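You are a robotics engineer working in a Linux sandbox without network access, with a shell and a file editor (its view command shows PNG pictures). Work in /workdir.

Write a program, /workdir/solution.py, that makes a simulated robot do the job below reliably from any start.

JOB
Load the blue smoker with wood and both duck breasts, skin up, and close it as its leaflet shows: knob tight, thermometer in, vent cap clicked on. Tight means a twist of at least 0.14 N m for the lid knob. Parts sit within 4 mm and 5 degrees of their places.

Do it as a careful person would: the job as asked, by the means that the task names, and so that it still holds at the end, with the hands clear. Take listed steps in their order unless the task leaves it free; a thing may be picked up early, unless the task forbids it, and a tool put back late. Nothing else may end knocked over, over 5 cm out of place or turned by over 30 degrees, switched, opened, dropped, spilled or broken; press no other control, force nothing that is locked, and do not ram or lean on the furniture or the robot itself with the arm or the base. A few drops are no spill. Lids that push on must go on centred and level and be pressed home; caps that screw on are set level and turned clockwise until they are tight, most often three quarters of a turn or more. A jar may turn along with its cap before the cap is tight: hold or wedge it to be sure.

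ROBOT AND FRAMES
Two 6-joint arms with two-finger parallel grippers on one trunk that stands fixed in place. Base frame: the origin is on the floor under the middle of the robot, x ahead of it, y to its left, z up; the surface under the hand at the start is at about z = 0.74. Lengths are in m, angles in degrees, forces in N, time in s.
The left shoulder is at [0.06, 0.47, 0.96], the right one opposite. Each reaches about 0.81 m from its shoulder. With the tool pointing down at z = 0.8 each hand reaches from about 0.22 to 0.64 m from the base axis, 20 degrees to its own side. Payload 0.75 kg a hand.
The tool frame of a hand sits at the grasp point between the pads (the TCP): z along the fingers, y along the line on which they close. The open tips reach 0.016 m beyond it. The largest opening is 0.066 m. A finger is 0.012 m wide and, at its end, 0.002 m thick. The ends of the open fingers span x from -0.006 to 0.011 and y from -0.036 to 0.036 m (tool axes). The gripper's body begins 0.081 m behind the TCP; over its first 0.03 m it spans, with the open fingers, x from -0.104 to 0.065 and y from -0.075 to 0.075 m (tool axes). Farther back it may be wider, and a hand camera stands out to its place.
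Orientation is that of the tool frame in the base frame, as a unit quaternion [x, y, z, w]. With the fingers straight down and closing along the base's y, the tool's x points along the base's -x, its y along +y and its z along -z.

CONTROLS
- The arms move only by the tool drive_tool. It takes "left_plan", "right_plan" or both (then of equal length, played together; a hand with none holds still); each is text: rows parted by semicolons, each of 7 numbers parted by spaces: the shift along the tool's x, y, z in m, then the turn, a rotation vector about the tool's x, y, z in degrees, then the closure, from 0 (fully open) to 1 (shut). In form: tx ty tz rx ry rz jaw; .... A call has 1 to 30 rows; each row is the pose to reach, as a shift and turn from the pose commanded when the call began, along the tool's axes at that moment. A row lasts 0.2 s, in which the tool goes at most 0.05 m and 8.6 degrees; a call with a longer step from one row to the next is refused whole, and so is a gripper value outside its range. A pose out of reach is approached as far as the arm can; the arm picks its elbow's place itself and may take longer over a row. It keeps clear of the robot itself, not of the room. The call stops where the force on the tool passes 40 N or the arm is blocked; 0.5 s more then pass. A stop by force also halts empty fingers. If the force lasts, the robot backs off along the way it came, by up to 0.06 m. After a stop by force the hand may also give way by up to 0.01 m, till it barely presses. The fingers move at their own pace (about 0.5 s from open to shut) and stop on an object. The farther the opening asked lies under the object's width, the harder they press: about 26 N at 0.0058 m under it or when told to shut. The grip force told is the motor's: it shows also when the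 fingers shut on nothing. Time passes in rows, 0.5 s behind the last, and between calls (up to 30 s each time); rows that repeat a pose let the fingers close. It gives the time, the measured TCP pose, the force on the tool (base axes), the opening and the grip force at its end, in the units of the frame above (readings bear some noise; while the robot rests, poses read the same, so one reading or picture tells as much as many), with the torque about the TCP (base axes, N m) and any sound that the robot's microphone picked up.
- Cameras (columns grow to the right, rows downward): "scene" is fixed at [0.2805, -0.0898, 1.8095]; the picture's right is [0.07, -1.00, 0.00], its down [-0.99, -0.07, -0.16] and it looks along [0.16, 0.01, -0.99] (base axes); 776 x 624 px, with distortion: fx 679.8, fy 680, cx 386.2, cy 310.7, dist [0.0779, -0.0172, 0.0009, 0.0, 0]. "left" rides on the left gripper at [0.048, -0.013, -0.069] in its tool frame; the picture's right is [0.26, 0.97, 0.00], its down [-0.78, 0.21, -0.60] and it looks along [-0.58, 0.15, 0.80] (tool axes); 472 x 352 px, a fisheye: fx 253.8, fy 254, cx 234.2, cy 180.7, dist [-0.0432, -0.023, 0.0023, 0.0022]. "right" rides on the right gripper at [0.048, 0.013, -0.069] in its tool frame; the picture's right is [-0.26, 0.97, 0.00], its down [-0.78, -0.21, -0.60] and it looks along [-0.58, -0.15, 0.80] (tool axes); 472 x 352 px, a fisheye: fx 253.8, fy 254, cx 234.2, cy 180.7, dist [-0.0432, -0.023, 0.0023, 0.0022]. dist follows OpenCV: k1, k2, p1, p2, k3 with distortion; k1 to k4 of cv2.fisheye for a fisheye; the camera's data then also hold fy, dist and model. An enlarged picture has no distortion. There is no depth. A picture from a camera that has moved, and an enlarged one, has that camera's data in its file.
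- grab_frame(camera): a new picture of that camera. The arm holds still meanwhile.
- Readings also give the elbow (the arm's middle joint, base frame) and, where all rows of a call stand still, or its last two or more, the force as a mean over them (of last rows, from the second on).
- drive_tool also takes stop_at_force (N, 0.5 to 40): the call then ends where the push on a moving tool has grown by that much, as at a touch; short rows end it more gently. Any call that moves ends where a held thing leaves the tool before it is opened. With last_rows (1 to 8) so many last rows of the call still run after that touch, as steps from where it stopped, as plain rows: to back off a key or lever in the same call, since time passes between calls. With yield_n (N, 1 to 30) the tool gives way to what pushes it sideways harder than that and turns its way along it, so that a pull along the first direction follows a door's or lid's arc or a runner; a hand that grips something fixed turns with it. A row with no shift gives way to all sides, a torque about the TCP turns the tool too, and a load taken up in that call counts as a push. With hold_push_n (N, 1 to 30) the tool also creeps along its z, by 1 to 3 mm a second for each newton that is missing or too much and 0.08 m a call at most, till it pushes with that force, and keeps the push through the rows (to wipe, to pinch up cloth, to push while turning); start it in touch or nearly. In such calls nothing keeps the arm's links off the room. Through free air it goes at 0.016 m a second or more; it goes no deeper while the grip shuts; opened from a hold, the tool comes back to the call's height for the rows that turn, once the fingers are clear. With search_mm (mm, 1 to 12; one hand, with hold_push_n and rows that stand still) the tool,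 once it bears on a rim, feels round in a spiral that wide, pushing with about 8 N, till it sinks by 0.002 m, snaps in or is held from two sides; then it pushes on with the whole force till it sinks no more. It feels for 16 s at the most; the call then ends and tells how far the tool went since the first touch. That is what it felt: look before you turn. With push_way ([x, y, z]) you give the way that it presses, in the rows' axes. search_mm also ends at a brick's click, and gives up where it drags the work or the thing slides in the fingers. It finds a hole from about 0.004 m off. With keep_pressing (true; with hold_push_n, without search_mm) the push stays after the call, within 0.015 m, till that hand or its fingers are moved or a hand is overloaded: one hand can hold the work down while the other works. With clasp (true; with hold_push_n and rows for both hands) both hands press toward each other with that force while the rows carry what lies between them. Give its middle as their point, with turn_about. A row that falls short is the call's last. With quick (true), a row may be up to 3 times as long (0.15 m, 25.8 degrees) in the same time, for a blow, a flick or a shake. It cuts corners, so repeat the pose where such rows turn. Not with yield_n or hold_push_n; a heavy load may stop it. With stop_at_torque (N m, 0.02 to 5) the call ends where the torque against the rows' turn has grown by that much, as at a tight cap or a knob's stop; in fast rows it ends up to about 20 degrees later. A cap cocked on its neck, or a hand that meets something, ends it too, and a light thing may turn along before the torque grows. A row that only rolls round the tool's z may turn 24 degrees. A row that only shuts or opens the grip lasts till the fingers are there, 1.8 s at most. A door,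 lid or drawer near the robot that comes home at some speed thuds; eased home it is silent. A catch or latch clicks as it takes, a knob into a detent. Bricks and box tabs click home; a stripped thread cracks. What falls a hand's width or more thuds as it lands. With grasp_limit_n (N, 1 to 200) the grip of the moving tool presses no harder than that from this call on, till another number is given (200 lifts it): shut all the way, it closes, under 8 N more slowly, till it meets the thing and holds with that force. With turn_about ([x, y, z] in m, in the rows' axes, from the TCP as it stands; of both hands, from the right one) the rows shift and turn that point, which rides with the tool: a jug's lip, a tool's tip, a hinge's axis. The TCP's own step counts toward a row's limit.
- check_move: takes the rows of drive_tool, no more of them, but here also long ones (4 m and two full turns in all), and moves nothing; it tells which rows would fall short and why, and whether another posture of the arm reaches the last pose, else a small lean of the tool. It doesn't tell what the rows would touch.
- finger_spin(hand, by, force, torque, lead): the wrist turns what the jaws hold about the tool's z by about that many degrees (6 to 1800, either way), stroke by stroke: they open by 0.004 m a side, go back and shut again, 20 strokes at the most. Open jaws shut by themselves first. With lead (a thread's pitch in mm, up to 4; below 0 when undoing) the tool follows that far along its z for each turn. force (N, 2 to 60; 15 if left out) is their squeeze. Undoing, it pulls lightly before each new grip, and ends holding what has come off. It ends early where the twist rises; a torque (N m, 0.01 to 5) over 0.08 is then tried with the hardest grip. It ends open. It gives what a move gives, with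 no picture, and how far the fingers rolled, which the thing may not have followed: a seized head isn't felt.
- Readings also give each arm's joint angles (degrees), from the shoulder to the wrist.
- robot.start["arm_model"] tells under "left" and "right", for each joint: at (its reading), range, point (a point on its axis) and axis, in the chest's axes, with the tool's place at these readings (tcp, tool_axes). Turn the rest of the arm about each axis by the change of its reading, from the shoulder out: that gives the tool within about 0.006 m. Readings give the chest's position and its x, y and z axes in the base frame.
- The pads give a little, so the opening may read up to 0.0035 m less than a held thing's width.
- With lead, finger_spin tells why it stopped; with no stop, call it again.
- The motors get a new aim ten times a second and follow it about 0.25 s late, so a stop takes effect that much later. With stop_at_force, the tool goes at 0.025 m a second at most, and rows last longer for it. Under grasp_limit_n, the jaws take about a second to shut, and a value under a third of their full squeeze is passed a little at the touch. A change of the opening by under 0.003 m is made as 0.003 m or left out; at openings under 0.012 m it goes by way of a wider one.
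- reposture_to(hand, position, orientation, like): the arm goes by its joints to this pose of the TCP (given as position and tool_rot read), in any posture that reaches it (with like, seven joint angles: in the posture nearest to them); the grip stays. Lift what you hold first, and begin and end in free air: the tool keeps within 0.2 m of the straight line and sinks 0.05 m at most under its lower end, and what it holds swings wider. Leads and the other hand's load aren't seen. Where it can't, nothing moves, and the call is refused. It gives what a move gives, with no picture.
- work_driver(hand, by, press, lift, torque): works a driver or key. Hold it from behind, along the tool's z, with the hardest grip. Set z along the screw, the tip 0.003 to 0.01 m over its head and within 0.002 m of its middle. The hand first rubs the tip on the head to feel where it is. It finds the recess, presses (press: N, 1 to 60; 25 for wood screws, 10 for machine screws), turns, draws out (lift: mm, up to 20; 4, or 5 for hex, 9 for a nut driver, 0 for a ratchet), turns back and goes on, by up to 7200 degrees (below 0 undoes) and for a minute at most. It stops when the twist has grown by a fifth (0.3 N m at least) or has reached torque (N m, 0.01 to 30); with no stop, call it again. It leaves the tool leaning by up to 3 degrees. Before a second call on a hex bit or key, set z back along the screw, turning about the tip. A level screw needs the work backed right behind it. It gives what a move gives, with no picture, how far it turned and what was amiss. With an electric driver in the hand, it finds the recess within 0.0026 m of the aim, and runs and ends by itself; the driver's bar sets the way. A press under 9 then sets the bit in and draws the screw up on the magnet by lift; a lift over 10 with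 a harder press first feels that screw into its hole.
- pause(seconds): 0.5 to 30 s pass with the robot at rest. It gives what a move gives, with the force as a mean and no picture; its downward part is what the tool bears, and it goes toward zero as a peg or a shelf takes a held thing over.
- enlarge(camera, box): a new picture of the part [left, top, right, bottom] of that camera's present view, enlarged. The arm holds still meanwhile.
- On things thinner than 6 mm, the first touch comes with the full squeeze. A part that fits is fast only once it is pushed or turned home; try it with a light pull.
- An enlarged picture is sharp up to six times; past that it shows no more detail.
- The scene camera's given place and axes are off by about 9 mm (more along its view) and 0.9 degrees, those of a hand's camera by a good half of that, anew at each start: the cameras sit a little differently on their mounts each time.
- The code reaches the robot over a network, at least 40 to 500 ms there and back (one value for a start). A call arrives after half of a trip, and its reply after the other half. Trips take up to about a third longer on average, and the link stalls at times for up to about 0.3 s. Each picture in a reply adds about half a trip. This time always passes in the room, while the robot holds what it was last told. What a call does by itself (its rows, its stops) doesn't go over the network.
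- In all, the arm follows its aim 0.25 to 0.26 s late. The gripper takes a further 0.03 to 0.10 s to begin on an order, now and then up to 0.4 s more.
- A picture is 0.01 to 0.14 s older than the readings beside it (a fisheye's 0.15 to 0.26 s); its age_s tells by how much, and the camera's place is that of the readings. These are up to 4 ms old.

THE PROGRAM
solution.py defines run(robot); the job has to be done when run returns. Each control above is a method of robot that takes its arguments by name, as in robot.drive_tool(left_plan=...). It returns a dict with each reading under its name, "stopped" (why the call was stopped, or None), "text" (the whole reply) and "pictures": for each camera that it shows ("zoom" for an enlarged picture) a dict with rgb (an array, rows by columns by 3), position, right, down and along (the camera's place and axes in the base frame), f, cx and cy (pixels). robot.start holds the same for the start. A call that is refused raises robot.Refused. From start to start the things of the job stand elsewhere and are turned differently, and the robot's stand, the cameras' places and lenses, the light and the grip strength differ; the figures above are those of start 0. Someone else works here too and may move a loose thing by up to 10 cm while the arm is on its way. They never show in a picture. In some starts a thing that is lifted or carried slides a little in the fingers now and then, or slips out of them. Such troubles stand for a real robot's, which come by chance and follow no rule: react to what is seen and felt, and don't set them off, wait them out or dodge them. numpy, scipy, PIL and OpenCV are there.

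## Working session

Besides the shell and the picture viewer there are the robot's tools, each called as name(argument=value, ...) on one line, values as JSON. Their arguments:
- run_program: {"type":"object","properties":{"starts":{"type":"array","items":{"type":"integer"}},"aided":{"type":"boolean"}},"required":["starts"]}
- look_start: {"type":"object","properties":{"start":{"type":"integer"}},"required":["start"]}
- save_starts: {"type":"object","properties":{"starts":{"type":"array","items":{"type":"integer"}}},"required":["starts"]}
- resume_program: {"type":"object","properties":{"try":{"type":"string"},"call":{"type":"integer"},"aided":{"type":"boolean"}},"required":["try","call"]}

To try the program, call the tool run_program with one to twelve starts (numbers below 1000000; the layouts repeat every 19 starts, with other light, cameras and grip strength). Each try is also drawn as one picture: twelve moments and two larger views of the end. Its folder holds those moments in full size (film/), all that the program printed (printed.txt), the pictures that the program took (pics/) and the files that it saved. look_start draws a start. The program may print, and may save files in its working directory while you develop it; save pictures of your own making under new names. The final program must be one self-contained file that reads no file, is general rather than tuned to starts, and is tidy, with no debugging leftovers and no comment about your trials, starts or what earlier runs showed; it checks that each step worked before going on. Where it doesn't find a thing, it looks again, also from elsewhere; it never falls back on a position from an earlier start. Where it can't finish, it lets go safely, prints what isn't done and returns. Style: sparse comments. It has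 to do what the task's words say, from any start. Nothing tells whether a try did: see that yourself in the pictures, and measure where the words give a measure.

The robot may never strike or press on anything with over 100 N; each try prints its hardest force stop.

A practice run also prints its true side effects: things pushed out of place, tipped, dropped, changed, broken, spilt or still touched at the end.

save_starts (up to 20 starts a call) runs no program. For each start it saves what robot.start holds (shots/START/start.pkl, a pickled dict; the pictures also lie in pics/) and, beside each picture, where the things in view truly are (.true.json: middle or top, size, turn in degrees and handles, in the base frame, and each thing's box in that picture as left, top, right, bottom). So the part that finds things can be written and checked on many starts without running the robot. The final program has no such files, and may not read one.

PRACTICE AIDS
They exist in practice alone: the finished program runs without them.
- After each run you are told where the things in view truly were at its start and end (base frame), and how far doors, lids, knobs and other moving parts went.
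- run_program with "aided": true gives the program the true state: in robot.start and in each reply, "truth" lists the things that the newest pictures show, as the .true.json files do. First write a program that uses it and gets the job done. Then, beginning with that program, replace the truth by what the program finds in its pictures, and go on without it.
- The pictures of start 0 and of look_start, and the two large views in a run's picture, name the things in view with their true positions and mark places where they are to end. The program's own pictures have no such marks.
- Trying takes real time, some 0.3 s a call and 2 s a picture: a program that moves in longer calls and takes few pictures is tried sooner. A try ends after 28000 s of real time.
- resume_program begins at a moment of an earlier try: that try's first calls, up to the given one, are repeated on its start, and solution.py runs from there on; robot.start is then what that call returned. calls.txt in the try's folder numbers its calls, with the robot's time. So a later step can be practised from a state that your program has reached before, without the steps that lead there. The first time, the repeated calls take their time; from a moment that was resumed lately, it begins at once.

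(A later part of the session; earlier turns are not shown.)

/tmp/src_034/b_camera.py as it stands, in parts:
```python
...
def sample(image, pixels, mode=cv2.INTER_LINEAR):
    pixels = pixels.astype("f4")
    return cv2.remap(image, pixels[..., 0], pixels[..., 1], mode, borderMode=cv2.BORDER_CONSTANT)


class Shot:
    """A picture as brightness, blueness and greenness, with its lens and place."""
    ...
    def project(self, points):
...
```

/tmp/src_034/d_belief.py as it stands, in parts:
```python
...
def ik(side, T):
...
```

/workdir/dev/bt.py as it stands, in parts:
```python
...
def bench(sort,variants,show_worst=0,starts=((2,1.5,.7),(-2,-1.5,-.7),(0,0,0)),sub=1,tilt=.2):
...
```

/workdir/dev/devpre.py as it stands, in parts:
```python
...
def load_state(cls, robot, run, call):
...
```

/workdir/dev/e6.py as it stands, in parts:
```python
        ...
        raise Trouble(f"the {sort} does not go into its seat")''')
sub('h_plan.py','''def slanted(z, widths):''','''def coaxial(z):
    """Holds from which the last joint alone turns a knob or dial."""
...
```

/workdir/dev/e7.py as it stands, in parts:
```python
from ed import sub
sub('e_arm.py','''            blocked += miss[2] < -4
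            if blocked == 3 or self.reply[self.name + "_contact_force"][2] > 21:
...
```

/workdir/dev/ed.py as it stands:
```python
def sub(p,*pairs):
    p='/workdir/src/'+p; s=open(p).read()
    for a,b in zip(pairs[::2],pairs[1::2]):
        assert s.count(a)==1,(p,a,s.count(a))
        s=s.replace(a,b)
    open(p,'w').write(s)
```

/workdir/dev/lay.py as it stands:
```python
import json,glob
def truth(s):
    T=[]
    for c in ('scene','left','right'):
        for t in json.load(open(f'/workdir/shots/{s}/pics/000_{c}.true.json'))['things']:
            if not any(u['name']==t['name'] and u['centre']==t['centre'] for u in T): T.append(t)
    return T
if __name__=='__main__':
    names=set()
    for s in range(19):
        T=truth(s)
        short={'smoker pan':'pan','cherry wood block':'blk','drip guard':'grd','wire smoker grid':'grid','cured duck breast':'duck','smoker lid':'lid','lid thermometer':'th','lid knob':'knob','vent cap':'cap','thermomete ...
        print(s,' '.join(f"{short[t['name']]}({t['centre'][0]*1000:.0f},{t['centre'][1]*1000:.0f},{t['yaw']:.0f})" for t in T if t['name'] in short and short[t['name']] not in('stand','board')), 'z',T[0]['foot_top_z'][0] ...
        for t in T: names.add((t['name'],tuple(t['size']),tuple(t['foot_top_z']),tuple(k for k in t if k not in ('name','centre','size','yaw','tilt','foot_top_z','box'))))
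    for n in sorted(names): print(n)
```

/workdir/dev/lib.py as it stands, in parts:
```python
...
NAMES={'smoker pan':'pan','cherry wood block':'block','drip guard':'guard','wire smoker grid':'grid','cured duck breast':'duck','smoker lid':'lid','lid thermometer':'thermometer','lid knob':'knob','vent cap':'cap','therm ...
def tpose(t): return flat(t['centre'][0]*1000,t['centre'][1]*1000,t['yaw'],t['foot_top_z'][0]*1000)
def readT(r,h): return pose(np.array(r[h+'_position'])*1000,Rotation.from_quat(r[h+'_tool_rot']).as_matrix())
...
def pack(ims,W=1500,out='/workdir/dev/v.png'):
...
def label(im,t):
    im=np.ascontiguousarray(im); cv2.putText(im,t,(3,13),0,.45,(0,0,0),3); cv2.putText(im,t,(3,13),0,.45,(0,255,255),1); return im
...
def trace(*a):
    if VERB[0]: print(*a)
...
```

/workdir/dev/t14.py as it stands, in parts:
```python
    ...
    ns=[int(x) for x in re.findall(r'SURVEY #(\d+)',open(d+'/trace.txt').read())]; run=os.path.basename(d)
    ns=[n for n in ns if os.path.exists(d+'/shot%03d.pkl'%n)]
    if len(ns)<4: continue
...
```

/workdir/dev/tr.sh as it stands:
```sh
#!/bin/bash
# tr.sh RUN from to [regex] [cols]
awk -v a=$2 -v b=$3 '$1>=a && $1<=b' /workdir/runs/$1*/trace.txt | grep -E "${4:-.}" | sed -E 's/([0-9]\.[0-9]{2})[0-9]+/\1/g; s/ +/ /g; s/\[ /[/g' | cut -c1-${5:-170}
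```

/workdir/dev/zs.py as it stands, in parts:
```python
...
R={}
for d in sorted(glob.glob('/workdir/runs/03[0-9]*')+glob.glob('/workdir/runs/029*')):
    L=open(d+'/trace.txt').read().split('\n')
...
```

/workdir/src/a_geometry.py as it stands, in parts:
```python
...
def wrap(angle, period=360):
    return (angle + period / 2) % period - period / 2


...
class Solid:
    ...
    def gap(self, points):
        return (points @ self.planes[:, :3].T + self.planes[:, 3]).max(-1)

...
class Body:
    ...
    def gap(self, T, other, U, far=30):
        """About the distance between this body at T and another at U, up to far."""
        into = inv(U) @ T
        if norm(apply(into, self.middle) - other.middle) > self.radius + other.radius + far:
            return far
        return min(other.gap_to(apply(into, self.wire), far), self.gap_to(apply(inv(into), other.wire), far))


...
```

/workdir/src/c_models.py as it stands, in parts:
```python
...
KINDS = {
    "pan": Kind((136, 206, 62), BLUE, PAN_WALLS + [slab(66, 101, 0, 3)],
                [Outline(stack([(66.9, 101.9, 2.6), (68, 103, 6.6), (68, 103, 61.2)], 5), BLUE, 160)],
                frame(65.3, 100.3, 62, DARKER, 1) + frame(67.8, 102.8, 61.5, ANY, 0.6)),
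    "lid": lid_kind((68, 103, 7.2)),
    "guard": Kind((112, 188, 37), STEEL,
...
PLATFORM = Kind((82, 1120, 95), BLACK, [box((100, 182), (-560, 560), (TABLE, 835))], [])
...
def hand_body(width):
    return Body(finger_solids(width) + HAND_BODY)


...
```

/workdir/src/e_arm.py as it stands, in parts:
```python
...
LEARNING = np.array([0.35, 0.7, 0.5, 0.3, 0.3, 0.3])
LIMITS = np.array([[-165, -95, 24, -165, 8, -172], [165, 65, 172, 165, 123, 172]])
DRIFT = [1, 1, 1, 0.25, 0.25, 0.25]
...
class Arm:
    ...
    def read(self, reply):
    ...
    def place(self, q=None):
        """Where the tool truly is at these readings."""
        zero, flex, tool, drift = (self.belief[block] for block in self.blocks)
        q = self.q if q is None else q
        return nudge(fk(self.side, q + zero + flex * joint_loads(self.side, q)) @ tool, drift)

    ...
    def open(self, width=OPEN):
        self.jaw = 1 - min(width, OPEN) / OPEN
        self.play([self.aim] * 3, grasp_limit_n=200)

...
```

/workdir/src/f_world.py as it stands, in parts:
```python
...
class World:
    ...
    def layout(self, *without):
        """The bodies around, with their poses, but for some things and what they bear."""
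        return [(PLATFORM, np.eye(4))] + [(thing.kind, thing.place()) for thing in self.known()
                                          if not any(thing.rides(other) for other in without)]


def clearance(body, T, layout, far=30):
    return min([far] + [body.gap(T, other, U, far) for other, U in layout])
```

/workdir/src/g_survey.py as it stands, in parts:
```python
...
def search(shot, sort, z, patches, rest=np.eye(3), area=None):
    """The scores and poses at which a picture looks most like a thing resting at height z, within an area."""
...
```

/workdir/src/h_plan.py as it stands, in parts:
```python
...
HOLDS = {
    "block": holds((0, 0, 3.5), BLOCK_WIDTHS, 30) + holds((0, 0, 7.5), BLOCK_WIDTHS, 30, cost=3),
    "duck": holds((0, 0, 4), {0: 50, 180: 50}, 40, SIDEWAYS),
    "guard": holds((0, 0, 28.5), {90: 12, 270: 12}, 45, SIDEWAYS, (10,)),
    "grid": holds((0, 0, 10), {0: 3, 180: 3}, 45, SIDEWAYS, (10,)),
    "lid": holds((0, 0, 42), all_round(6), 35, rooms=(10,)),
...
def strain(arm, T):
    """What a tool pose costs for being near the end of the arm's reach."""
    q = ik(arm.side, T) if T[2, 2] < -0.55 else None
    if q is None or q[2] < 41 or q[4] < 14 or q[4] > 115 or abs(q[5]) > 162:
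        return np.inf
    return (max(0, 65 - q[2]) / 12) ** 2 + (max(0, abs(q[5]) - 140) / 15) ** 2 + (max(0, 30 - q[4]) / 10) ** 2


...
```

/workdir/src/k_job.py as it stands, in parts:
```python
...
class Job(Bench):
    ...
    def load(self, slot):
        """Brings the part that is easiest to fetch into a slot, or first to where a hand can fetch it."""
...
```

```bash
cd /workdir/dev && python3 - <<'EOF'
from lib import *
s=pickle.load(open(glob.glob('/workdir/shots/*/start.pkl')[0],'rb'))
for h in ('left','right'): print([ (j['range']) for j in s['arm_model'][h]['joints']] if 'joints' in s['arm_model'][h] else s['arm_model'][h].keys())
G=[]
for f in glob.glob('/workdir/shots/*/pics/*scene.true.json'):
    t=json.load(open(f)); t=t if isinstance(t,list) else t.get('things',t)
    n=int(f.split('/')[3])
    for a in t:
        if a['name']=='wire smoker grid':
            T=tpose(a); best=min((min(ik(sd,T@h.T)[1] for sd in (1,-1) if ik(sd,T@h.T) is not None and ik(sd,T@h.T)[2]>41),h.note) for h in HOLDS['grid'] if any(ik(sd,T@h.T) is not None and ik(sd,T@h.T)[2]>41 for sd in (1,-1)) and h.cost<4.1)
            G.append((n%19,n,T[:2,3].round(),round(best[0],1),best[1]))
for g in sorted(G,key=lambda g:-g[3])[:14]: print(g)
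EOF
```

```text
dict_keys(['at', 'range', 'point', 'axis', 'slides', 'tcp', 'tool_axes'])
dict_keys(['at', 'range', 'point', 'axis', 'slides', 'tcp', 'tool_axes'])
(10, 48, array([ 620., -139.]), np.float64(65.2), (-179, 35, 10))
(10, 29, array([ 620., -139.]), np.float64(65.2), (-179, 35, 10))
(10, 10, array([ 620., -139.]), np.float64(65.2), (-179, 35, 10))
(13, 13, array([ 618., -152.]), np.float64(64.9), (-179, 26, 10))
(13, 51, array([ 618., -152.]), np.float64(64.9), (-179, 26, 10))
(13, 32, array([ 618., -152.]), np.float64(64.9), (-179, 26, 10))
(6, 25, array([ 606., -142.]), np.float64(63.8), (-179, 26, 10))
(6, 6, array([ 606., -142.]), np.float64(63.8), (-179, 26, 10))
(6, 44, array([ 606., -142.]), np.float64(63.8), (-179, 26, 10))
(12, 31, array([ 615., -156.]), np.float64(61.5), (-179, 26, 10))
(12, 12, array([ 615., -156.]), np.float64(61.5), (-179, 26, 10))
(12, 50, array([ 615., -156.]), np.float64(61.5), (-179, 26, 10))
(9, 9, array([ 589., -149.]), np.float64(57.3), (-179, 26, 10))
(9, 47, array([ 589., -149.]), np.float64(57.3), (-179, 26, 10))
```

```bash
cd /workdir/dev && python3 - <<'EOF'
from lib import *
s=pickle.load(open(glob.glob('/workdir/shots/*/start.pkl')[0],'rb'))
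for h in ('left','right'): print(s['arm_model'][h]['at'],s['arm_model'][h]['range'])
EOF
for r in 036_start32 036_start101 031_start31 033 034 035; do grep -h -A40 "GRASP grid" ../runs/$r*/trace.txt | grep -E "look" | awk '{print}' | sed -E 's/ +/ /g' | awk -F'q ' '{split($2,a," "); gsub(/\[/,"",$2); split($2,a," "); if (a[2]>63) print $0}'; done | head
```

```text
[59.78, 10.65, 0.0, 72.68, -0.01, 97.38, 59.71] [[-175.0, 175.0], [-104.0, 70.0], [0.0, 0.0], [2.0, 178.0], [-175.0, 175.0], [-105.0, 126.0], [-175.0, 175.0]]
[45.15, 25.55, 0.0, 72.66, 0.07, 82.54, 44.99] [[-175.0, 175.0], [-104.0, 70.0], [0.0, 0.0], [2.0, 178.0], [-175.0, 175.0], [-105.0, 126.0], [-175.0, 175.0]]
415 look right #140 at [ 611.4 -162. 769.8]   21.4 63.9 44.8 31.8 57.6 -80.4]
445 look right #152 at [ 604.6 -146.6 789.3]   22.3 64. 40.6 30.1 65.3 -80. ]
465 look right #158 at [ 603. -144.2 767.4]   24.2 64.3 42.9 24.6 60.8 -78.1]
399 look right #122 at [ 615.6 -168.5 765.1]   20.8 63.2 47.1 32.4 57.2 -78.8]
412 look right #135 at [ 604.2 -140.7 768.3]   24.3 64.5 42.3 24.2 61.3 -77.9]
544 look right #175 at [ 616. -144.3 768.1]   20.6 64.3 46.2 39.3 54.9 -83.9]
```

```bash
cd /workdir/dev && python3 - <<'EOF'
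from ed import sub
sub('e_arm.py','[165, 65, 172, 165, 123, 172]','[165, 69, 172, 165, 123, 172]')
sub('h_plan.py','''    if q is None or q[2] < 41 or q[4] < 14 or q[4] > 115 or abs(q[5]) > 162:
        return np.inf
    return (max(0, 65 - q[2]) / 12) ** 2 + (max(0, abs(q[5]) - 140) / 15) ** 2 + (max(0, 30 - q[4]) / 10) ** 2
''','''    if q is None or q[1] > 69 or q[2] < 41 or q[4] < 14 or q[4] > 115 or abs(q[5]) > 162:
        return np.inf
    return (np.maximum(0, [(q[1] - 64) / 3, (65 - q[2]) / 12, (30 - q[4]) / 10, (abs(q[5]) - 140) / 15]) ** 2).sum()
''')
EOF
./build.sh main_d.py
```

```text
2323 solution.py
```

run_program(starts=[108,110,111,114], aided=true)

```text
start 108: the program ran to its end; ended at 1156 s after 676 calls; force stops 0; side effects: none; picture: runs/037_start108/film.png
truly, at the start (base frame, m): smoker pan middle [0.604, 0.157, 0.771], turned -88.0 degrees; cherry wood block middle [0.426, -0.151, 0.748], turned 155.0 degrees; cherry wood block middle [0.356, -0.145, 0.748], turned -119.0 degrees; cherry wood block middle [0.29, -0.219, 0.748], turned 53.0 degrees; drip guard middle [0.589, 0.012, 0.758], turned -91.0 degrees; wire smoker grid middle [0.618, -0.152, 0.755], turned -90.0 degrees; cured duck breast middle [0.383, 0.341, 0.761], turned -92.0 degrees; cured duck breast middle [0.382, 0.197, 0.761], turned -88.0 degrees; smoker lid middle [0.594, 0.328, 0.766], turned -98.0 degrees; lid thermometer middle [0.406, 0.074, 0.772], turned -60.0 degrees; lid knob middle [0.352, -0.046, 0.754], turned -124.0 degrees; vent cap middle [0.426, 0.039, 0.788], turned 120.0 degrees; thermometer stand middle [0.415, 0.058, 0.76], turned -60.0 degrees; narrow meat board middle [0.382, 0.269, 0.744], turned -90.0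 degrees; smoked duck chunk middle [0.449, -0.274, 0.762], turned 99.0 degrees; smoked duck chunk middle [0.523, -0.274, 0.762], turned 90.0 degrees
truly, at the end (base frame, m): smoker pan middle [0.298, -0.007, 0.771], turned -89.0 degrees; drip guard middle [0.298, -0.007, 0.762], turned -89.0 degrees; wire smoker grid middle [0.298, -0.006, 0.801], turned -89.0 degrees; cured duck breast middle [0.313, 0.152, 0.753], turned -85.0 degrees; cured duck breast middle [0.343, -0.006, 0.803], turned -90.0 degrees; smoker lid middle [0.594, 0.328, 0.766], turned -98.0 degrees; lid thermometer middle [0.265, 0.156, 0.772], turned -89.0 degrees; lid knob middle [0.259, -0.133, 0.754], turned -33.0 degrees; vent cap middle [0.266, 0.116, 0.788], turned 90.0 degrees; thermometer stand middle [0.266, 0.138, 0.76], turned -89.0 degrees
Setback: forced drop of the knob.
Setback: the pan is not where it was.
Setback: forced drop of the block.
Setback: forced drop of the duck.
Setback: no hand can bring the duck.
Setback: no hand can bring the duck.
Setback: no hand can bring the duck.
Setback: no hand can bring the duck.
Setback: no hand can bring the duck.
Setback: no hand can bring the duck.
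Not done: put in the duck, put in the lid, put in the knob, put in the cap, put in the thermometer, tighten the knob, click the cap on, put the stand back.

start 110: the program ran to its end; ended at 1376 s after 934 calls; force stops 0; side effects: none; picture: runs/037_start110/film.png
truly, at the start (base frame, m): smoker pan middle [0.599, 0.066, 0.771], turned -82.0 degrees; cherry wood block middle [0.313, -0.303, 0.748], turned 30.0 degrees; cherry wood block middle [0.396, -0.091, 0.748], turned -89.0 degrees; cherry wood block middle [0.353, -0.224, 0.748], turned 93.0 degrees; drip guard middle [0.615, -0.093, 0.758], turned -89.0 degrees; wire smoker grid middle [0.607, -0.252, 0.755], turned -90.0 degrees; cured duck breast middle [0.376, 0.236, 0.761], turned -83.0 degrees; cured duck breast middle [0.398, 0.094, 0.761], turned -79.0 degrees; smoker lid middle [0.596, 0.255, 0.766], turned -89.0 degrees; lid thermometer middle [0.466, -0.065, 0.772], turned -106.0 degrees; lid knob middle [0.368, -0.162, 0.754], turned -32.0 degrees; vent cap middle [0.455, -0.103, 0.788], turned 74.0 degrees; narrow meat board middle [0.387, 0.165, 0.744], turned -81.0 degrees; thermometer stand middle [0.461, -0.082, 0.76], turned -106.0 degrees
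truly, at the end (base frame, m): smoker pan middle [0.302, -0.064, 0.771], turned -90.0 degrees; drip guard middle [0.302, -0.062, 0.762], turned -90.0 degrees; wire smoker grid middle [0.303, -0.063, 0.801], turned -90.0 degrees; smoker lid middle [0.302, -0.063, 0.821], turned -91.0 degrees; lid thermometer middle [0.344, -0.248, 0.767], turned 58.0 degrees; lid knob middle [0.302, -0.063, 0.849], turned -124.0 degrees; vent cap middle [0.232, -0.063, 0.844], turned 38.0 degrees
Setback: forced drop of the knob.
The block is 2.6 mm and 0.6 degrees off its place.
Setback: forced drop of the cap.
Setback: forced drop of the thermometer.
Setback: the thermometer is not where it was.
Setback: the thermometer is not where it was.
Setback: the thermometer is not where it was.
Setback: the thermometer is not where it was.
Setback: the thermometer is not where it was.
Not done: put in the thermometer, put the stand back.

start 111: the program ran to its end; ended at 155 s after 114 calls; force stops 0; side effects: none; picture: runs/037_start111/film.png
truly, at the start (base frame, m): smoker pan middle [0.606, 0.178, 0.771], turned -85.0 degrees; cherry wood block middle [0.413, -0.064, 0.748], turned 129.0 degrees; cherry wood block middle [0.328, -0.035, 0.748], turned 4.0 degrees; cherry wood block middle [0.327, -0.093, 0.748], turned 99.0 degrees; drip guard middle [0.6, 0.013, 0.758], turned -90.0 degrees; wire smoker grid middle [0.57, -0.133, 0.755], turned -92.0 degrees; cured duck breast middle [0.369, 0.344, 0.761], turned -85.0 degrees; cured duck breast middle [0.387, 0.201, 0.761], turned -81.0 degrees; smoker lid middle [0.597, 0.347, 0.766], turned -92.0 degrees; lid thermometer middle [0.418, 0.04, 0.772], turned -98.0 degrees; lid knob middle [0.289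, 0.028, 0.754], turned 68.0 degrees; vent cap middle [0.413, 0.0, 0.788], turned 82.0 degrees; thermometer stand middle [0.416, 0.022, 0.76], turned -98.0 degrees; smoked duck chunk middle [0.449, -0.274, 0.762], turned 99.0 degrees; narrow meat board middle [0.378, 0.273, 0.744], turned -83.0 degrees; smoked duck chunk middle [0.523, -0.274, 0.762], turned 90.0 degrees
truly, at the end (base frame, m): smoker pan middle [0.606, 0.178, 0.771], turned -85.0 degrees; cherry wood block middle [0.413, -0.064, 0.748], turned 129.0 degrees; cherry wood block middle [0.328, -0.035, 0.748], turned 4.0 degrees; cherry wood block middle [0.327, -0.093, 0.748], turned 99.0 degrees; drip guard middle [0.6, 0.013, 0.758], turned -90.0 degrees; wire smoker grid middle [0.57, -0.133, 0.755], turned -92.0 degrees; cured duck breast middle [0.369, 0.344, 0.761], turned -85.0 degrees; cured duck breast middle [0.387, 0.201, 0.761], turned -81.0 degrees; smoker lid middle [0.597, 0.347, 0.766], turned -92.0 degrees; lid thermometer middle [0.285, 0.191, 0.772], turned -90.0 degrees; lid knob middle [0.218, 0.092, 0.754], turned 68.0 degrees; vent cap middle [0.286, 0.151, 0.788], turned 90.0 degrees; thermometer stand middle [0.286, 0.173, 0.76], turned -90.0 degrees
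Setback: forced drop of the knob.
Setback: the knob is not where it was.
Setback: there is no room for the knob.
Setback: there is no room for the knob.
Setback: there is no room for the knob.
Setback: there is no room for the knob.
Not done: put in the block, put in the block, put in the block, put in the guard, put in the grid, put in the duck, put in the duck, put in the lid, put in the knob, put in the cap, put in the thermometer, tighten the knob, click the cap on, put the stand back.

start 114: the program ran to its end; ended at 1152 s after 821 calls; force stops 0; side effects: none; picture: runs/037_start114/film.png
truly, at the start (base frame, m): smoker pan middle [0.594, -0.033, 0.771], turned -82.0 degrees; cherry wood block middle [0.305, -0.028, 0.748], turned -79.0 degrees; cherry wood block middle [0.445, -0.31, 0.748], turned 103.0 degrees; cherry wood block middle [0.44, -0.25, 0.748], turned 71.0 degrees; drip guard middle [0.597, -0.188, 0.758], turned -90.0 degrees; wire smoker grid middle [0.6, -0.352, 0.755], turned -81.0 degrees; cured duck breast middle [0.428, 0.173, 0.761], turned -94.0 degrees; cured duck breast middle [0.424, 0.029, 0.761], turned -90.0 degrees; smoker lid middle [0.596, 0.158, 0.766], turned -86.0 degrees; lid thermometer middle [0.384, -0.121, 0.772], turned -70.0 degrees; lid knob middle [0.378, -0.308, 0.754], turned 99.0 degrees; vent cap middle [0.397, -0.159, 0.788], turned 110.0 degrees; narrow meat board middle [0.426, 0.101, 0.744], turned -92.0 degrees; thermometer stand middle [0.39, -0.138, 0.76], turned -70.0 degrees; smoked duck chunk middle [0.449, -0.474, 0.762], turned 99.0 degrees; smoked duck chunk middle [0.523, -0.474, 0.762], turned 90.0 degrees
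truly, at the end (base frame, m): smoker pan middle [0.301, -0.125, 0.771], turned -90.0 degrees; drip guard middle [0.301, -0.125, 0.762], turned -90.0 degrees; smoker lid middle [0.301, -0.125, 0.821], turned -90.0 degrees; lid thermometer middle [0.299, -0.077, 0.861], turned -126.0 degrees; lid knob middle [0.301, -0.125, 0.849], turned -27.0 degrees; vent cap middle [0.231, -0.124, 0.844], turned 0.0 degrees; thermometer stand middle [0.263, 0.057, 0.76], turned -90.0 degrees
Setback: forced drop of the knob.
Setback: forced drop of the cap.
Setback: forced drop of the thermometer.
Setback: the thermometer is not where it was.
Setback: the thermometer is not where it was.
Setback: the thermometer is not where it was.
Setback: the thermometer is not where it was.
Setback: the thermometer is not where it was.
Not done: put in the thermometer, put the stand back.
```

```bash
cd /workdir/dev && for r in 108 110 111 114; do echo == $r; grep -E "FORCED|!!!|FIND|MERIT|   as |GRASP" ../runs/037_start$r/trace.txt | sed -E 's/ +/ /g; s/array//g' | awk '/FORCED/{n=NR} {L[NR]=$0} END{for(i=n;i<=NR&&i<n+22;i++)print L[i]}' | cut -c1-200; done
```

```text
== 108
606 FORCED DROP duck [361.6 163.9 816.1]
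608 !!! forced drop of the duck
614 FIND duck 1 area [(0.36, ([268., 144.]), 0), (0.32, ([312., 150.]), 0), (0.3, ([270., 110.]), 0), (0.3, ([264., 200.]), 0)]
615 as 0 [267.4 142.7 798.1] None False -0.04 -> [267.4 142.7 798.1] 0
615 as 0 [268.4 145. 740. ] None False -0.04 -> [268.4 145. 740. ] 0
615 as 0 [267.8 143.6 798.1] None False -0.04 -> [267.8 143.6 798.1] 0
616 as 0 [313.5 151.1 740. ] None False 0.84 -> [310. 151.5 740.2] 7
616 as 0 [313.5 151.1 740. ] None False 0.84 -> [310. 151.5 740.2] 7
616 MERIT duck 1 0.55 0.33
617 FIND stand area [(0.67, ([264., 140.]), 0), (0.52, ([264., 104.]), 0), (0.5, ([374., 168.]), 0), (0.5, ([284., 122.]), 0)]
618 as 0 [264. 140. 740.] None True 0.99 -> [262.5 136.8 740. ] 0
619 as 0 [264. 104. 740.] None True 0.61 -> [262.9 100.1 740. ] 0
620 as 0 [284. 122. 740.] None False -0.04 -> [282.2 121.1 739.5] 4
620 as 0 [284. 122. 740.] None False -0.04 -> [282.2 121.1 739.5] 4
620 as 20 [283.8 121.9 756.2] None False 0.39 -> [288.2 122.7 755.4] 14
620 MERIT stand 0.77 0.33
621 GRASP duck 2 left (0, 10, 8) [379.6 194.4 747.9]
666 !!! no hand can bring the duck
668 !!! no hand can bring the duck
670 !!! no hand can bring the duck
672 !!! no hand can bring the duck
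674 !!! no hand can bring the duck
== 110
868 FORCED DROP thermometer [387.5 -82. 861.3]
870 !!! forced drop of the thermometer
875 FIND thermometer area [(0.44, ([349.8, -74. ]), 90), (0.31, ([ 346.2, -190.1]), 68), (0.26, ([ 387. , -207.9]), 68), (0.25, ([ 400.5, -109.8]), 90), (0.24, ([351.7, -74. ]), 68), (0.24, ([ 374.8, 
876 as 90 [349.8 -74. 852.7] None False 0.4 -> [344.3 -71.3 852.5] 84
877 as 68 [ 350.8 -195.3 741.9] None True 0.0 -> [ 350.8 -195.3 741.9] 68
878 as 68 [ 394. -213.6 741.9] None True 0.0 -> [ 394. -213.6 741.9] 68
879 as 90 [ 400.6 -109.8 852.7] None False -0.04 -> [ 400.6 -109.8 852.7] 90
880 as 68 [351.7 -74. 836.6] None False -0.04 -> [351.7 -74. 836.6] 68
881 as 90 [ 381.1 -201.3 758. ] None True 0.0 -> [ 381.1 -201.3 758. ] 90
882 as 68 [ 398.2 -113.9 836.5] None False -0.04 -> [ 398.2 -113.9 836.5] 68
883 as 90 [ 313.4 -181.4 758. ] None True 0.0 -> [ 313.4 -181.4 758. ] 90
884 as 180 [385.2 -68.9 895.6] None False 0.06 -> [385.2 -68.9 895.6] 180
884 FIND thermometer area [(0.68, ([ 342., -242.]), 0), (0.25, ([ 438., -560.]), 0), (0.19, ([392., -68.]), 0)]
885 as 0 [ 342. -242. 740.] None True 0.79 -> [ 340.1 -242.7 740. ] 0
885 MERIT thermometer 0.58 0.33
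887 GRASP thermometer right (30, 0, 8) [ 340.1 -242.7 740. ]
892 !!! the thermometer is not where it was
897 GRASP thermometer right (45, 0, 8) [ 340.1 -242.7 740. ]
902 !!! the thermometer is not where it was
907 GRASP thermometer right (60, 0, 8) [ 340.1 -242.8 740. ]
912 !!! the thermometer is not where it was
917 GRASP thermometer right (75, 0, 8) [ 340.2 -242.8 740. ]
== 111
77 FORCED DROP knob [280.5 29. 761.2]
79 !!! forced drop of the knob
85 FIND knob area [(0.73, ([282., 30.]), 0), (0.73, ([297.3, 23.9]), 61), (0.69, ([284., 28.]), 180), (0.59, ([267.1, 23.3]), 90), (0.28, ([252.8, 41.7]), 61), (0.25, ([310.8, 42.5]), 90)]
86 as 0 [282. 30. 740.] None True 0.84 -> [280.5 27.7 740. ] 0
87 as 61 [297.3 23.9 748.7] None True 0.6 -> [299.1 23.2 748.8] 60
88 as 180 [284. 28. 767.5] None True 0.65 -> [284.5 27.3 767.5] 180
89 as 90 [267.1 23.3 757.5] None True 0.0 -> [267.1 23.3 757.5] 90
90 as 61 [252.8 41.7 748.7] None True 0.0 -> [252.8 41.7 748.7] 61
91 as 90 [310.8 42.5 757.5] None True 0.0 -> [310.8 42.5 757.5] 90
92 as 90 [284.7 62.9 757.5] None True 0.0 -> [284.7 62.9 757.5] 90
93 as 61 [272.3 59.2 748.7] None True 0.0 -> [272.3 59.2 748.7] 61
94 as 90 [272.7 -2.9 757.5] None True 0.0 -> [272.7 -2.9 757.5] 90
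94 MERIT knob 0.66 0.33
94 GRASP knob right (45, 0, 8) [280.5 27.7 740. ]
99 !!! the knob is not where it was
103 FIND knob area [(0.78, ([212., 96.]), 0), (0.77, ([227.3, 89.9]), 61), (0.73, ([216., 96.]), 180), (0.66, ([195.1, 102.7]), 90), (0.34, ([182.8, 107.7]), 61), (0.32, ([210. , 62.2]), 90)]
104 as 0 [212. 96. 740.] None True 0.97 -> [210.6 94.2 740. ] 0
105 as 61 [227.3 89.9 748.7] None True 0.61 -> [229.5 90.5 748.8] 60
106 as 180 [216. 96. 767.5] None True 0.83 -> [213.4 94.8 767.5] 180
107 as 90 [195.1 102.7 757.5] None True 0.0 -> [195.1 102.7 757.5] 90
108 as 61 [182.8 107.7 748.7] None False -0.04 -> [182.8 107.7 748.7] 61
109 as 90 [210. 62.3 757.5] None True 0.0 -> [210. 62.3 757.5] 90
== 114
744 FORCED DROP thermometer [ 366.6 -103.9 860. ]
746 !!! forced drop of the thermometer
751 FIND thermometer area [(0.6, ([296., -68.]), 0), (0.58, ([298., -78.]), 180), (0.45, ([332.2, -76. ]), 90), (0.44, ([ 287.8, -129.9]), 68), (0.43, ([285. , -85.4]), 90), (0.42, ([ 298., -114.]), 0
752 as 0 [296. -68. 834.6] None False 0.65 -> [294.8 -65.3 831.6] 3
753 as 180 [298. -78. 887.] None True 0.61 -> [295.4 -78.3 887. ] 179
754 as 90 [332.2 -76. 852.6] None True 0.0 -> [332.2 -76. 852.6] 90
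755 as 68 [ 287.8 -130. 836.4] None False -0.04 -> [ 287.8 -130. 836.4] 68
756 as 90 [285. -85.4 852.6] None False -0.04 -> [285. -85.4 852.6] 90
757 as 0 [ 298. -114.1 834.6] None False -0.04 -> [ 298. -114.1 834.6] 0
758 as 90 [271.2 -44. 852.6] None False -0.04 -> [271.2 -44. 852.6] 90
759 as 68 [ 330.6 -101.7 836.5] None True 0.0 -> [ 330.6 -101.7 836.5] 68
760 as 180 [ 298.7 -124.5 914.8] None True 0.1 -> [ 298.7 -124.5 914.8] 180
760 FIND thermometer area [(0.58, ([300., -90.]), 0), (0.43, ([ 304., -146.]), 0), (0.29, ([408., 236.]), 0), (0.27, ([402., 380.]), 0)]
761 as 0 [296. -64.7 834.6] None False 0.58 -> [294.6 -64.2 832.9] 4
762 as 0 [ 298.3 -106.3 862.4] None False -0.04 -> [ 298.3 -106.3 862.4] 0
763 as 0 [406.8 235.5 748.2] None False -0.04 -> [406.8 235.5 748.2] 0
764 as 0 [402. 380. 740.] None True 0.0 -> [402. 380. 740.] 0
764 FIND thermometer area [(0.57, ([ 302., -106.]), 180), (0.49, ([443.8, 246.5]), 90), (0.46, ([414.1, 244.2]), 68), (0.45, ([289.7, -73.2]), 68), (0.45, ([ 334.2, -106. ]), 90), (0.44, ([ 278. , -10
765 as 180 [297.8 -79.2 887. ] None True 0.63 -> [296.5 -78.6 887. ] 179
766 as 90 [443.8 246.5 758. ] None False -0.04 -> [443.8 246.5 758. ] 90
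767 as 68 [414.1 244.2 741.9] None False -0.04 -> [414.1 244.2 741.9] 68
768 as 68 [285.9 -47.7 836.5] None False -0.04 -> [285.9 -47.7 836.5] 68
```

```bash
cd /workdir/dev && ls ../runs/037_start108/film | head -20; python3 - <<'EOF'
from lib import *
ims=[]
for r in (108,110,111,114):
    fs=sorted(glob.glob(f'/workdir/runs/037_start{r}/shot*.pkl'))
    for f in fs[::-1]:
        D=pickle.load(open(f,'rb'))
        if 'dist' in D['lens'] and D['lens'].get('model')!='fisheye':
            s=Shot(D['lens']); s.T=D['T']; x,y=np.indices((330,730)); 
            im=sample(D['lens']['rgb'],s.project(np.dstack([500-x,390-y,0*x+760.])))
            ims.append(label((255*(im[...,::-1]/255)**.7).astype('u1'),str(r))); break
pack(ims)
EOF
```

```text
00_0s.png
01_44s.png
02_116s.png
03_179s.png
04_333s.png
05_467s.png
06_612s.png
07_697s.png
08_912s.png
09_1038s.png
10_1135s.png
11_1156s.png
```

View /workdir/dev/v.png

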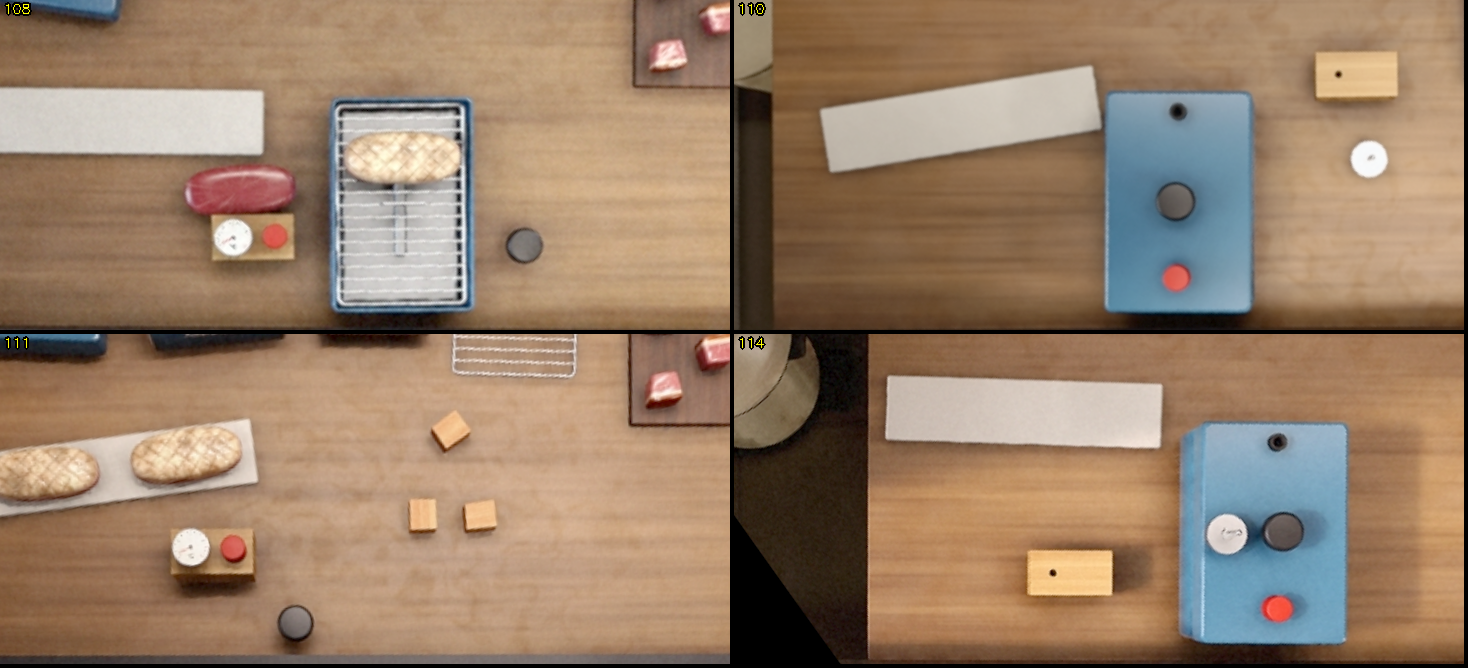

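```bash
cd /workdir/dev && ls -d ../runs/02[89]* ../runs/03[0-7]* | wc -l; for d in ../runs/02[89]* ../runs/03[0-7]*; do grep -h -E "!!!" $d/trace.txt | grep -v forced | grep -E "left the|leaves|slipped|slid|held" | sed "s|^|$(basename $d) |" | cut -c1-170; done; cat dry.py | head -60
```

```text
39
030_start24 36 !!! the left arm stopped: stopped in row 9 (left hand): the held thing left the tool; the commanded pose is now the measured one
030_start40 345 !!! the left arm stopped: stopped in row 6 (left hand): the held thing left the tool; the commanded pose is now the measured one
032_start20 633 !!! the left arm stopped: stopped in row 4 (left hand): the held thing left the tool; the commanded pose is now the measured one
032_start21 41 !!! the right arm stopped: stopped in row 3 (right hand): the held thing left the tool; the commanded pose is now the measured one
034_start38 444 !!! no hand can slide the pan
034_start38 446 !!! no hand can slide the pan
034_start38 448 !!! no hand can slide the pan
034_start38 450 !!! no hand can slide the pan
034_start38 452 !!! no hand can slide the pan
034_start38 454 !!! no hand can slide the pan
036_start104 616 !!! the right arm stopped: stopped in row 4 (right hand): the held thing left the tool; the commanded pose is now the measured one
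036_start32 467 !!! the left arm stopped: stopped in row 7 (left hand): the held thing left the tool; the commanded pose is now the measured one
036_start35 190 !!! the right arm stopped: stopped in row 8 (right hand): the held thing left the tool; the commanded pose is now the measured one
# planner dry run on the 19 layouts
from lib import *
from lay import truth
class Dry(Job):
    def is_bare(s,o): return o[:,1].max()<s.edge-10 and not ((o[:,0]>405)&(o[:,1]<s.py-375)).any() and o[:,1].min()>s.ymin
    def shove(s,t,ch,goal): s.drag(t,[h for h in ch if h.point@(inv(t.place())@goal)[:3,3]<0],goal)
    def set_aside(s,t,plan,via=()):
        c,arm,hold,goal=plan; s.out.append(f"{t.name}>{arm.name[0]}{hold.note[:3]}({goal[0,3]:.0f},{goal[1,3]:.0f},{yaw_of(goal):.0f})c{c:.0f}"); t.attach(None,goal,[1]*6)
    def drag(s,t,ch,goal):
        p=plan_drag(s.arms,t,ch,goal,s.layout(t))
        if not p: raise Trouble('drag '+t.name)
        arm,hold,end=p; s.out.append(f"drag {t.name} {arm.name[0]}{hold.note[:3]}({end[0,3]:.0f},{end[1,3]:.0f})"); t.attach(None,end,[1]*6)
    def grasp(s,arm,t,hold): s.g=t,hold
    def put(s,arm,b,goal):
        t,hold=s.g; s.out.append(f"{t.name[:2]}:{arm.name[0]}{hold.note[1:]}{ik(arm.side,t.place()@hold.T)[2]:.0f}/{ik(arm.side,b.place()@goal@hold.T)[2]:.0f}"); t.attach(b,goal,[1]*6)
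def dry(st,shake=None):
    r=R(); r.start=pickle.load(open(f'/workdir/shots/{st}/start.pkl','rb')); j=Dry(r); seed_truth(j,truth(st)); j.out=[]; t0=time.time()
    j.edge=j.things['lid'].place()[1,3]+85; j.py=j.things['pan'].place()[1,3]; j.ymin=-300 if st==6 else -600
    j.home=j.things['stand'].place()
    if shake: shake(j)
    try:
        for _ in range(16):
            if not j.fetch_pan(): break
        else: raise Trouble('loop')
        for _ in range(16):
            if j.open_slots(): j.load(j.open_slots()[0])
        for _ in range(5):
            if not j.stand_is_home(45,27): j.return_stand()
        j.out.append('home %s'%between(j.things['stand'].place(),j.home)[[0,1,5]].round())
    except Trouble as e: j.out.append('!!! '+str(e))
    print(st,'%.0fs'%(time.time()-t0),' '.join(j.out).replace(', ',','),flush=True)
if __name__=='__main__':
    for st in (map(int,sys.argv[1:]) if sys.argv[1:] else range(19)): dry(st)
```

```bash
cd /workdir/dev && for p in "030_start24 36" "030_start40 345" "032_start20 633" "032_start21 41" "036_start104 616" "036_start32 467" "036_start35 190"; do set -- $p; echo "== $1"; ./tr.sh $1 $(($2-32)) $(($2+16)) "GRASP|!!!|MERIT" 120 | tail -4;  ./tr.sh $1 $(($2-4)) $(($2)) "play|look" 130 | tail -4; done; for d in ../runs/03[0-7]*; do grep -h -E "!!!" $d/trace.txt | grep -E "not where" | sed "s|^|$(basename $d) |" | cut -c1-100| head -2; done
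```

```text
== 030_start24
15 GRASP stand left (0, 10, 0, 8) [417.3 9.2 740. ]
36 !!! the left arm stopped: stopped in row 9 (left hand): the held thing left the tool; the commanded pose is now the m
33 play left 8 dev [0.1 3.5 0.5 -0.1 0.1 0.1] F [0. 0.8 -9.7] w 43.2 {} 
34 look left #18 at [422.1 10.6 795.9] q [-48.8 51.6 58.9 -10.3 59.1 24.2]
35 play left 5 dev [0.1 3.4 0.9 0.1 -0.4 -0.1] F [0.2 0.3 -9. ] w 43.2 {} 
36 play left 21 dev [-7.1 22.5 -35.9 4.5 13.7 -20.8] F [-3.3 3.9 -1.9] w 0.0 {} stopped in row 9 (left hand): the held thing left 
== 030_start40
325 GRASP guard left (90, -5, 0, 10) [320.8 169.6 740.2]
345 !!! the left arm stopped: stopped in row 6 (left hand): the held thing left the tool; the commanded pose is now the 
353 GRASP guard left (270, -5, 0, 10) [314.5 176.4 740. ]
342 play left 5 dev [0.1 -1.3 0. 0.1 0.1 -0.1] F [-4.3 6.6 22.8] w 11.2 {'grasp_limit_n': 200} 
343 play left 8 dev [-0. 2.4 0.9 0. -0.3 -0.2] F [-0.4 1.2 -11.3] w 11.2 {} 
344 look left #111 at [319.7 172.8 807.9] q [-45.7 22.1 113.9 -9.3 39.7 -132.9]
345 play left 12 dev [0. 7.6 4.4 -0.6 -9.4 0.8] F [1.9 -2.3 0.2] w 0.0 {} stopped in row 6 (left hand): the held thing left the to
== 032_start20
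607 GRASP duck 2 left (1, 20, 8) [391.7 109.6 765.9]
614 !!! the duck is not where it was
618 GRASP duck 2 left (0, 15, 8) [391.4 110.2 765.3]
633 !!! the left arm stopped: stopped in row 4 (left hand): the held thing left the tool; the commanded pose is now the 
630 play left 3 dev [-0.1 0.6 0.2 0.3 0.3 -0.2] F [-9.6 7.6 2.9] w 65.9 {} 
631 look left #222 at [394. 105.8 785.4] q [-41.7 42.5 80.8 -17.7 59.5 70. ]
632 play left 5 dev [0.1 0.6 0.2 0. 0. 0.2] F [2.5 -0.9 4.1] w 43.2 {'grasp_limit_n': 5} 
633 play left 8 dev [-0. 3.9 0.7 -0.3 -1.8 0.6] F [2.6 -2.7 -0.2] w 20.3 {} stopped in row 4 (left hand): the held thing left the 
== 032_start21
23 GRASP stand right (0, 0, 8) [409.4 -89.8 740. ]
41 !!! the right arm stopped: stopped in row 3 (right hand): the held thing left the tool; the commanded pose is now the
54 GRASP stand right (180, 0, 8) [392.6 -130.5 740. ]
38 look right #26 at [414.7 -90.1 796.3] q [46.6 44.8 71.8 1.6 63.3 104.2]
39 play right 7 dev [0. 2.7 -0.1 0.3 0. -0.7] F [12.3 13.5 -5.9] w 43.1 {} 
40 play right 3 dev [0.1 2.5 0. 0.1 0.1 -0.3] F [6. 5.6 -7.6] w 51.2 {'grasp_limit_n': 200} 
41 play right 5 dev [-0. 2.1 0.1 0.1 -0.1 -0. ] F [1. 1.8 -0.7] w 0.0 {'grasp_limit_n': 200} stopped in row 3 (right hand): the he
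== 036_start104
616 !!! the right arm stopped: stopped in row 4 (right hand): the held thing left the tool; the commanded pose is now th
623 MERIT guard 0.56 0.33
624 GRASP guard left (90, 5, 10) [296.2 -8.4 766.2]
613 play right 3 dev [0.1 0.1 0.1 -0.2 0.3 0.4] F [-0.9 0.9 6.4] w 11.5 {} 
614 play right 4 dev [0.2 -0.1 -0.2 -0.2 0.2 0.5] F [4.1 9.6 11.7] w 11.8 {} 
615 play right 5 dev [0.4 -0.1 -0.6 0. -0. 0.7] F [3.4 8.6 8.1] w 13.7 {} 
616 play right 6 dev [0.4 -1.2 -0.4 0.3 -1. 0.2] F [3.1 6.6 4.5] w 0.0 {} stopped in row 4 (right hand): the held thing left the t
== 036_start32
448 GRASP duck 2 left (0, 5, 8) [381.1 339.4 748. ]
467 !!! the left arm stopped: stopped in row 7 (left hand): the held thing left the tool; the commanded pose is now the 
476 MERIT duck 2 0.72 0.33
477 GRASP duck 2 left (180, 5, 8) [382.2 339.3 748. ]
464 play left 5 dev [-0.1 1.9 0.2 -0.1 -0.1 -0. ] F [6. -2.3 -0.1] w 48.6 {'grasp_limit_n': 5} 
465 play left 8 dev [-0.1 2. 0.6 -0.1 -0. 0.2] F [0.2 1. -10.9] w 48.6 {} 
466 look left #156 at [381.5 335.9 792.7] q [-20. 19.2 122.1 -7.4 36.7 77.7]
467 play left 7 dev [-0. 1.9 0.2 0.1 -0.1 -0.2] F [-1.7 0.6 -0.2] w 20.0 {} stopped in row 7 (left hand): the held thing left the 
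== 036_start35
172 GRASP guard right (-91, 20, 10) [462.1 18.4 739.9]
190 !!! the right arm stopped: stopped in row 8 (right hand): the held thing left the tool; the commanded pose is now th
197 MERIT guard 0.71 0.33
197 GRASP guard right (-91, 20, 10) [461.1 18.4 739.9]
187 play right 3 dev [-0.2 0.6 0.4 0.4 0.1 -0.3] F [-12.2 -17.1 3. ] w 32.0 {} 
188 look right #60 at [454.5 18.1 785.2] q [53.7 60.6 45.5 -14.5 61.2 -118.4]
189 play right 5 dev [-0.2 0.6 0.4 0.3 0.1 -0.3] F [-1.8 -2.7 4.5] w 11.5 {'grasp_limit_n': 200} 
190 play right 8 dev [-0.1 3.2 0.4 0. 0. -0. ] F [-7. -10.8 -0.4] w 0.0 {} stopped in row 8 (right hand): the held thing left the 
030_start40 48 !!! the block is not where it was
030_start40 446 !!! the guard is not where it was
031_start26 707 !!! the duck is not where it was
031_start26 727 !!! the duck is not where it was
031_start36 807 !!! the cap is not where it was
031_start36 825 !!! the cap is not where it was
032_start20 576 !!! the duck is not where it was
032_start20 585 !!! the duck is not where it was
032_start21 837 !!! the cap is not where it was
032_start21 846 !!! the cap is not where it was
032_start33 419 !!! the guard is not where it was
033_start20 93 !!! the guard is not where it was
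033_start20 555 !!! the duck is not where it was
033_start25 878 !!! the stand is not where it was
033_start25 901 !!! the stand is not where it was
033_start29 198 !!! the pan is not where it was
033_start37 95 !!! the pan is not where it was
034_start27 94 !!! the block is not where it was
034_start38 395 !!! the block is not where it was
035_start32 224 !!! the block is not where it was
035_start34 112 !!! the block is not where it was
036_start100 95 !!! the guard is not where it was
036_start101 99 !!! the block is not where it was
036_start102 97 !!! the block is not where it was
036_start105 169 !!! the pan is not where it was
036_start32 251 !!! the block is not where it was
037_start108 240 !!! the pan is not where it was
037_start110 892 !!! the thermometer is not where it was
037_start110 902 !!! the thermometer is not where it was
037_start111 99 !!! the knob is not where it was
037_start114 779 !!! the thermometer is not where it was
037_start114 787 !!! the thermometer is not where it was
```

```bash
cd /workdir/dev && cat > cw.py <<'EOF'
from lib import *
for d in sorted(glob.glob('/workdir/runs/03[0-9]*')+glob.glob('/workdir/runs/029*')):
    L=open(d+'/trace.txt').read().split('\n'); shot=0
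    for l in L:
        m=re.search(r'#(\d+)',l)
        if m: shot=int(m.group(1))
        m=re.search(r'!!! the (\w+) (is not where|stands otherwise)',l)
        if not m: continue
        sort=m.group(1)
        def tr(n):
            try: return pickle.load(open(d+'/shot%03d.pkl'%n,'rb'))['truth']
            except Exception: return []
        A=[];k=shot-3
        while k>0 and not [t for t in A if NAMES.get(t['name'])=='lid']: A=tr(k); k-=1
        B=[];k=shot+1
        while k<shot+9 and not [t for t in B if NAMES.get(t['name'])=='lid']: B=tr(k); k+=1
        for t in B:
            if NAMES.get(t['name'])!=sort: continue
            c=[a for a in A if a['name']==t['name']]
            if not c: continue
            a=min(c,key=lambda a:norm(np.subtract(a['centre'],t['centre']))); dd=(np.subtract(t['centre'],a['centre'])*1000)
            if norm(dd)>8:
                lay=[(PLATFORM,np.eye(4),'plat')]+[(KINDS[NAMES[o['name']]],tpose(o),NAMES[o['name']]) for o in B if o is not t and o['name'] in NAMES and o['foot_top_z'][0]<.745]
                g=min((KINDS[sort].gap(tpose(t),k,T,80),n) for k,T,n in lay)
                print(d[-12:],l.split()[0],sort,'to',np.array(t['centre'][:2])*1000,'by',dd[:2].round(),round(norm(dd)),'yaw',round(wrap(t['yaw']-a['yaw'])),'gap',round(g[0]),g[1])
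EOF
python3 cw.py
```

```text
/030_start40 48 block to [325.  95.] by [-22.  96.] 98 yaw -7 gap 80 block
/032_start33 419 guard to [536. -13.] by [-49. -19.] 53 yaw 0 gap 10 grid
/033_start20 93 guard to [539. -74.] by [-63.  12.] 64 yaw 0 gap 13 pan
/033_start29 198 pan to [618. 121.] by [ 25. -61.] 66 yaw -1 gap 80 block
/033_start37 95 pan to [602. -80.] by [ 15. -48.] 50 yaw -1 gap 80 block
/034_start27 94 block to [ 260. -188.] by [-3. 69.] 69 yaw -112 gap 22 block
/035_start32 224 block to [ 225. -235.] by [-65. -16.] 67 yaw -12 gap 17 plat
/035_start34 112 block to [ 236. -333.] by [-76. -30.] 82 yaw -4 gap 28 plat
036_start100 95 guard to [522. -44.] by [-90.   4.] 90 yaw -1 gap 20 pan
036_start101 99 block to [371. 128.] by [-60.  22.] 64 yaw 0 gap 35 stand
036_start102 97 block to [426. -63.] by [68. 34.] 76 yaw 1 gap 52 guard
036_start105 169 pan to [607.  64.] by [22. 50.] 55 yaw 1 gap 61 grid
/036_start32 251 block to [ 271. -190.] by [-85. -45.] 96 yaw 8 gap 13 knob
037_start108 240 pan to [565.  80.] by [-13.  81.] 82 yaw -2 gap 80 block
037_start111 99 knob to [218.  92.] by [-70.  66.] 96 yaw 0 gap 18 plat
```

```bash
cd /workdir/dev && ls ../runs/037_start111/state*; cat > ls.py <<'EOF'
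from lib import *
class RR: pass
def loaded(run,call,cls=Job):
    r=RR(); r.start=pickle.load(open('/workdir/shots/0/start.pkl','rb')); return load_state(cls,r,run,call)
EOF
python3 - <<'EOF'
from ls import *
j=loaded('037_start111',int(sorted(glob.glob('/workdir/runs/037_start111/state*'))[-1][-7:-4]))
k=j.things['knob']; print(k.place()[:3,3], j.bench[:3,3]); lay=j.layout(k)
for arm in j.arms:
    print([(round(strain(arm,k.place()@h.T),1),round(clearance(hand_body(round(h.opening)),k.place()@h.T,lay,8))) for h in HOLDS['knob'][::2]])
print(PLATFORM.low,PLATFORM.high)
EOF
```

```text
../runs/037_start111/state028.pkl
../runs/037_start111/state060.pkl
../runs/037_start111/state094.pkl
../runs/037_start111/state111.pkl
../runs/037_start111/state112.pkl
../runs/037_start111/state113.pkl
../runs/037_start111/state114.pkl
[210.59  94.22 740.  ] [298.    20.95 740.  ]
[(np.float64(0.0), -2), (np.float64(0.0), -14), (np.float64(0.0), -20), (np.float64(0.0), -24), (np.float64(0.0), -27), (np.float64(0.1), -27), (np.float64(1.5), -26), (inf, -26), (inf, -26), (np.float64(1.2), -24), (np.float64(0.0), -19), (np.float64(0.0), -11), (np.float64(0.0), 1), (np.float64(0.0), -11), (np.float64(0.0), -19), (np.float64(0.0), -24), (np.float64(0.0), -26), (np.float64(0.0), -26), (np.float64(0.0), -26), (np.float64(0.0), -27), (np.float64(0.0), -27), (np.float64(0.0), -24), (np.float64(0.0), -20), (np.float64(0.0), -14)]
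[(np.float64(3.7), -2), (np.float64(3.7), -14), (np.float64(3.7), -20), (np.float64(3.7), -24), (np.float64(3.7), -27), (np.float64(3.7), -27), (np.float64(3.7), -26), (np.float64(3.7), -26), (np.float64(3.7), -26), (np.float64(3.7), -24), (np.float64(3.7), -19), (np.float64(3.7), -11), (np.float64(3.7), 1), (np.float64(3.7), -11), (np.float64(3.7), -19), (np.float64(4.1), -24), (inf, -26), (inf, -26), (inf, -26), (np.float64(4.1), -27), (np.float64(3.7), -27), (np.float64(3.7), -24), (np.float64(3.7), -20), (np.float64(3.7), -14)]
[ 100. -560.  740.] [182. 560. 835.]
```

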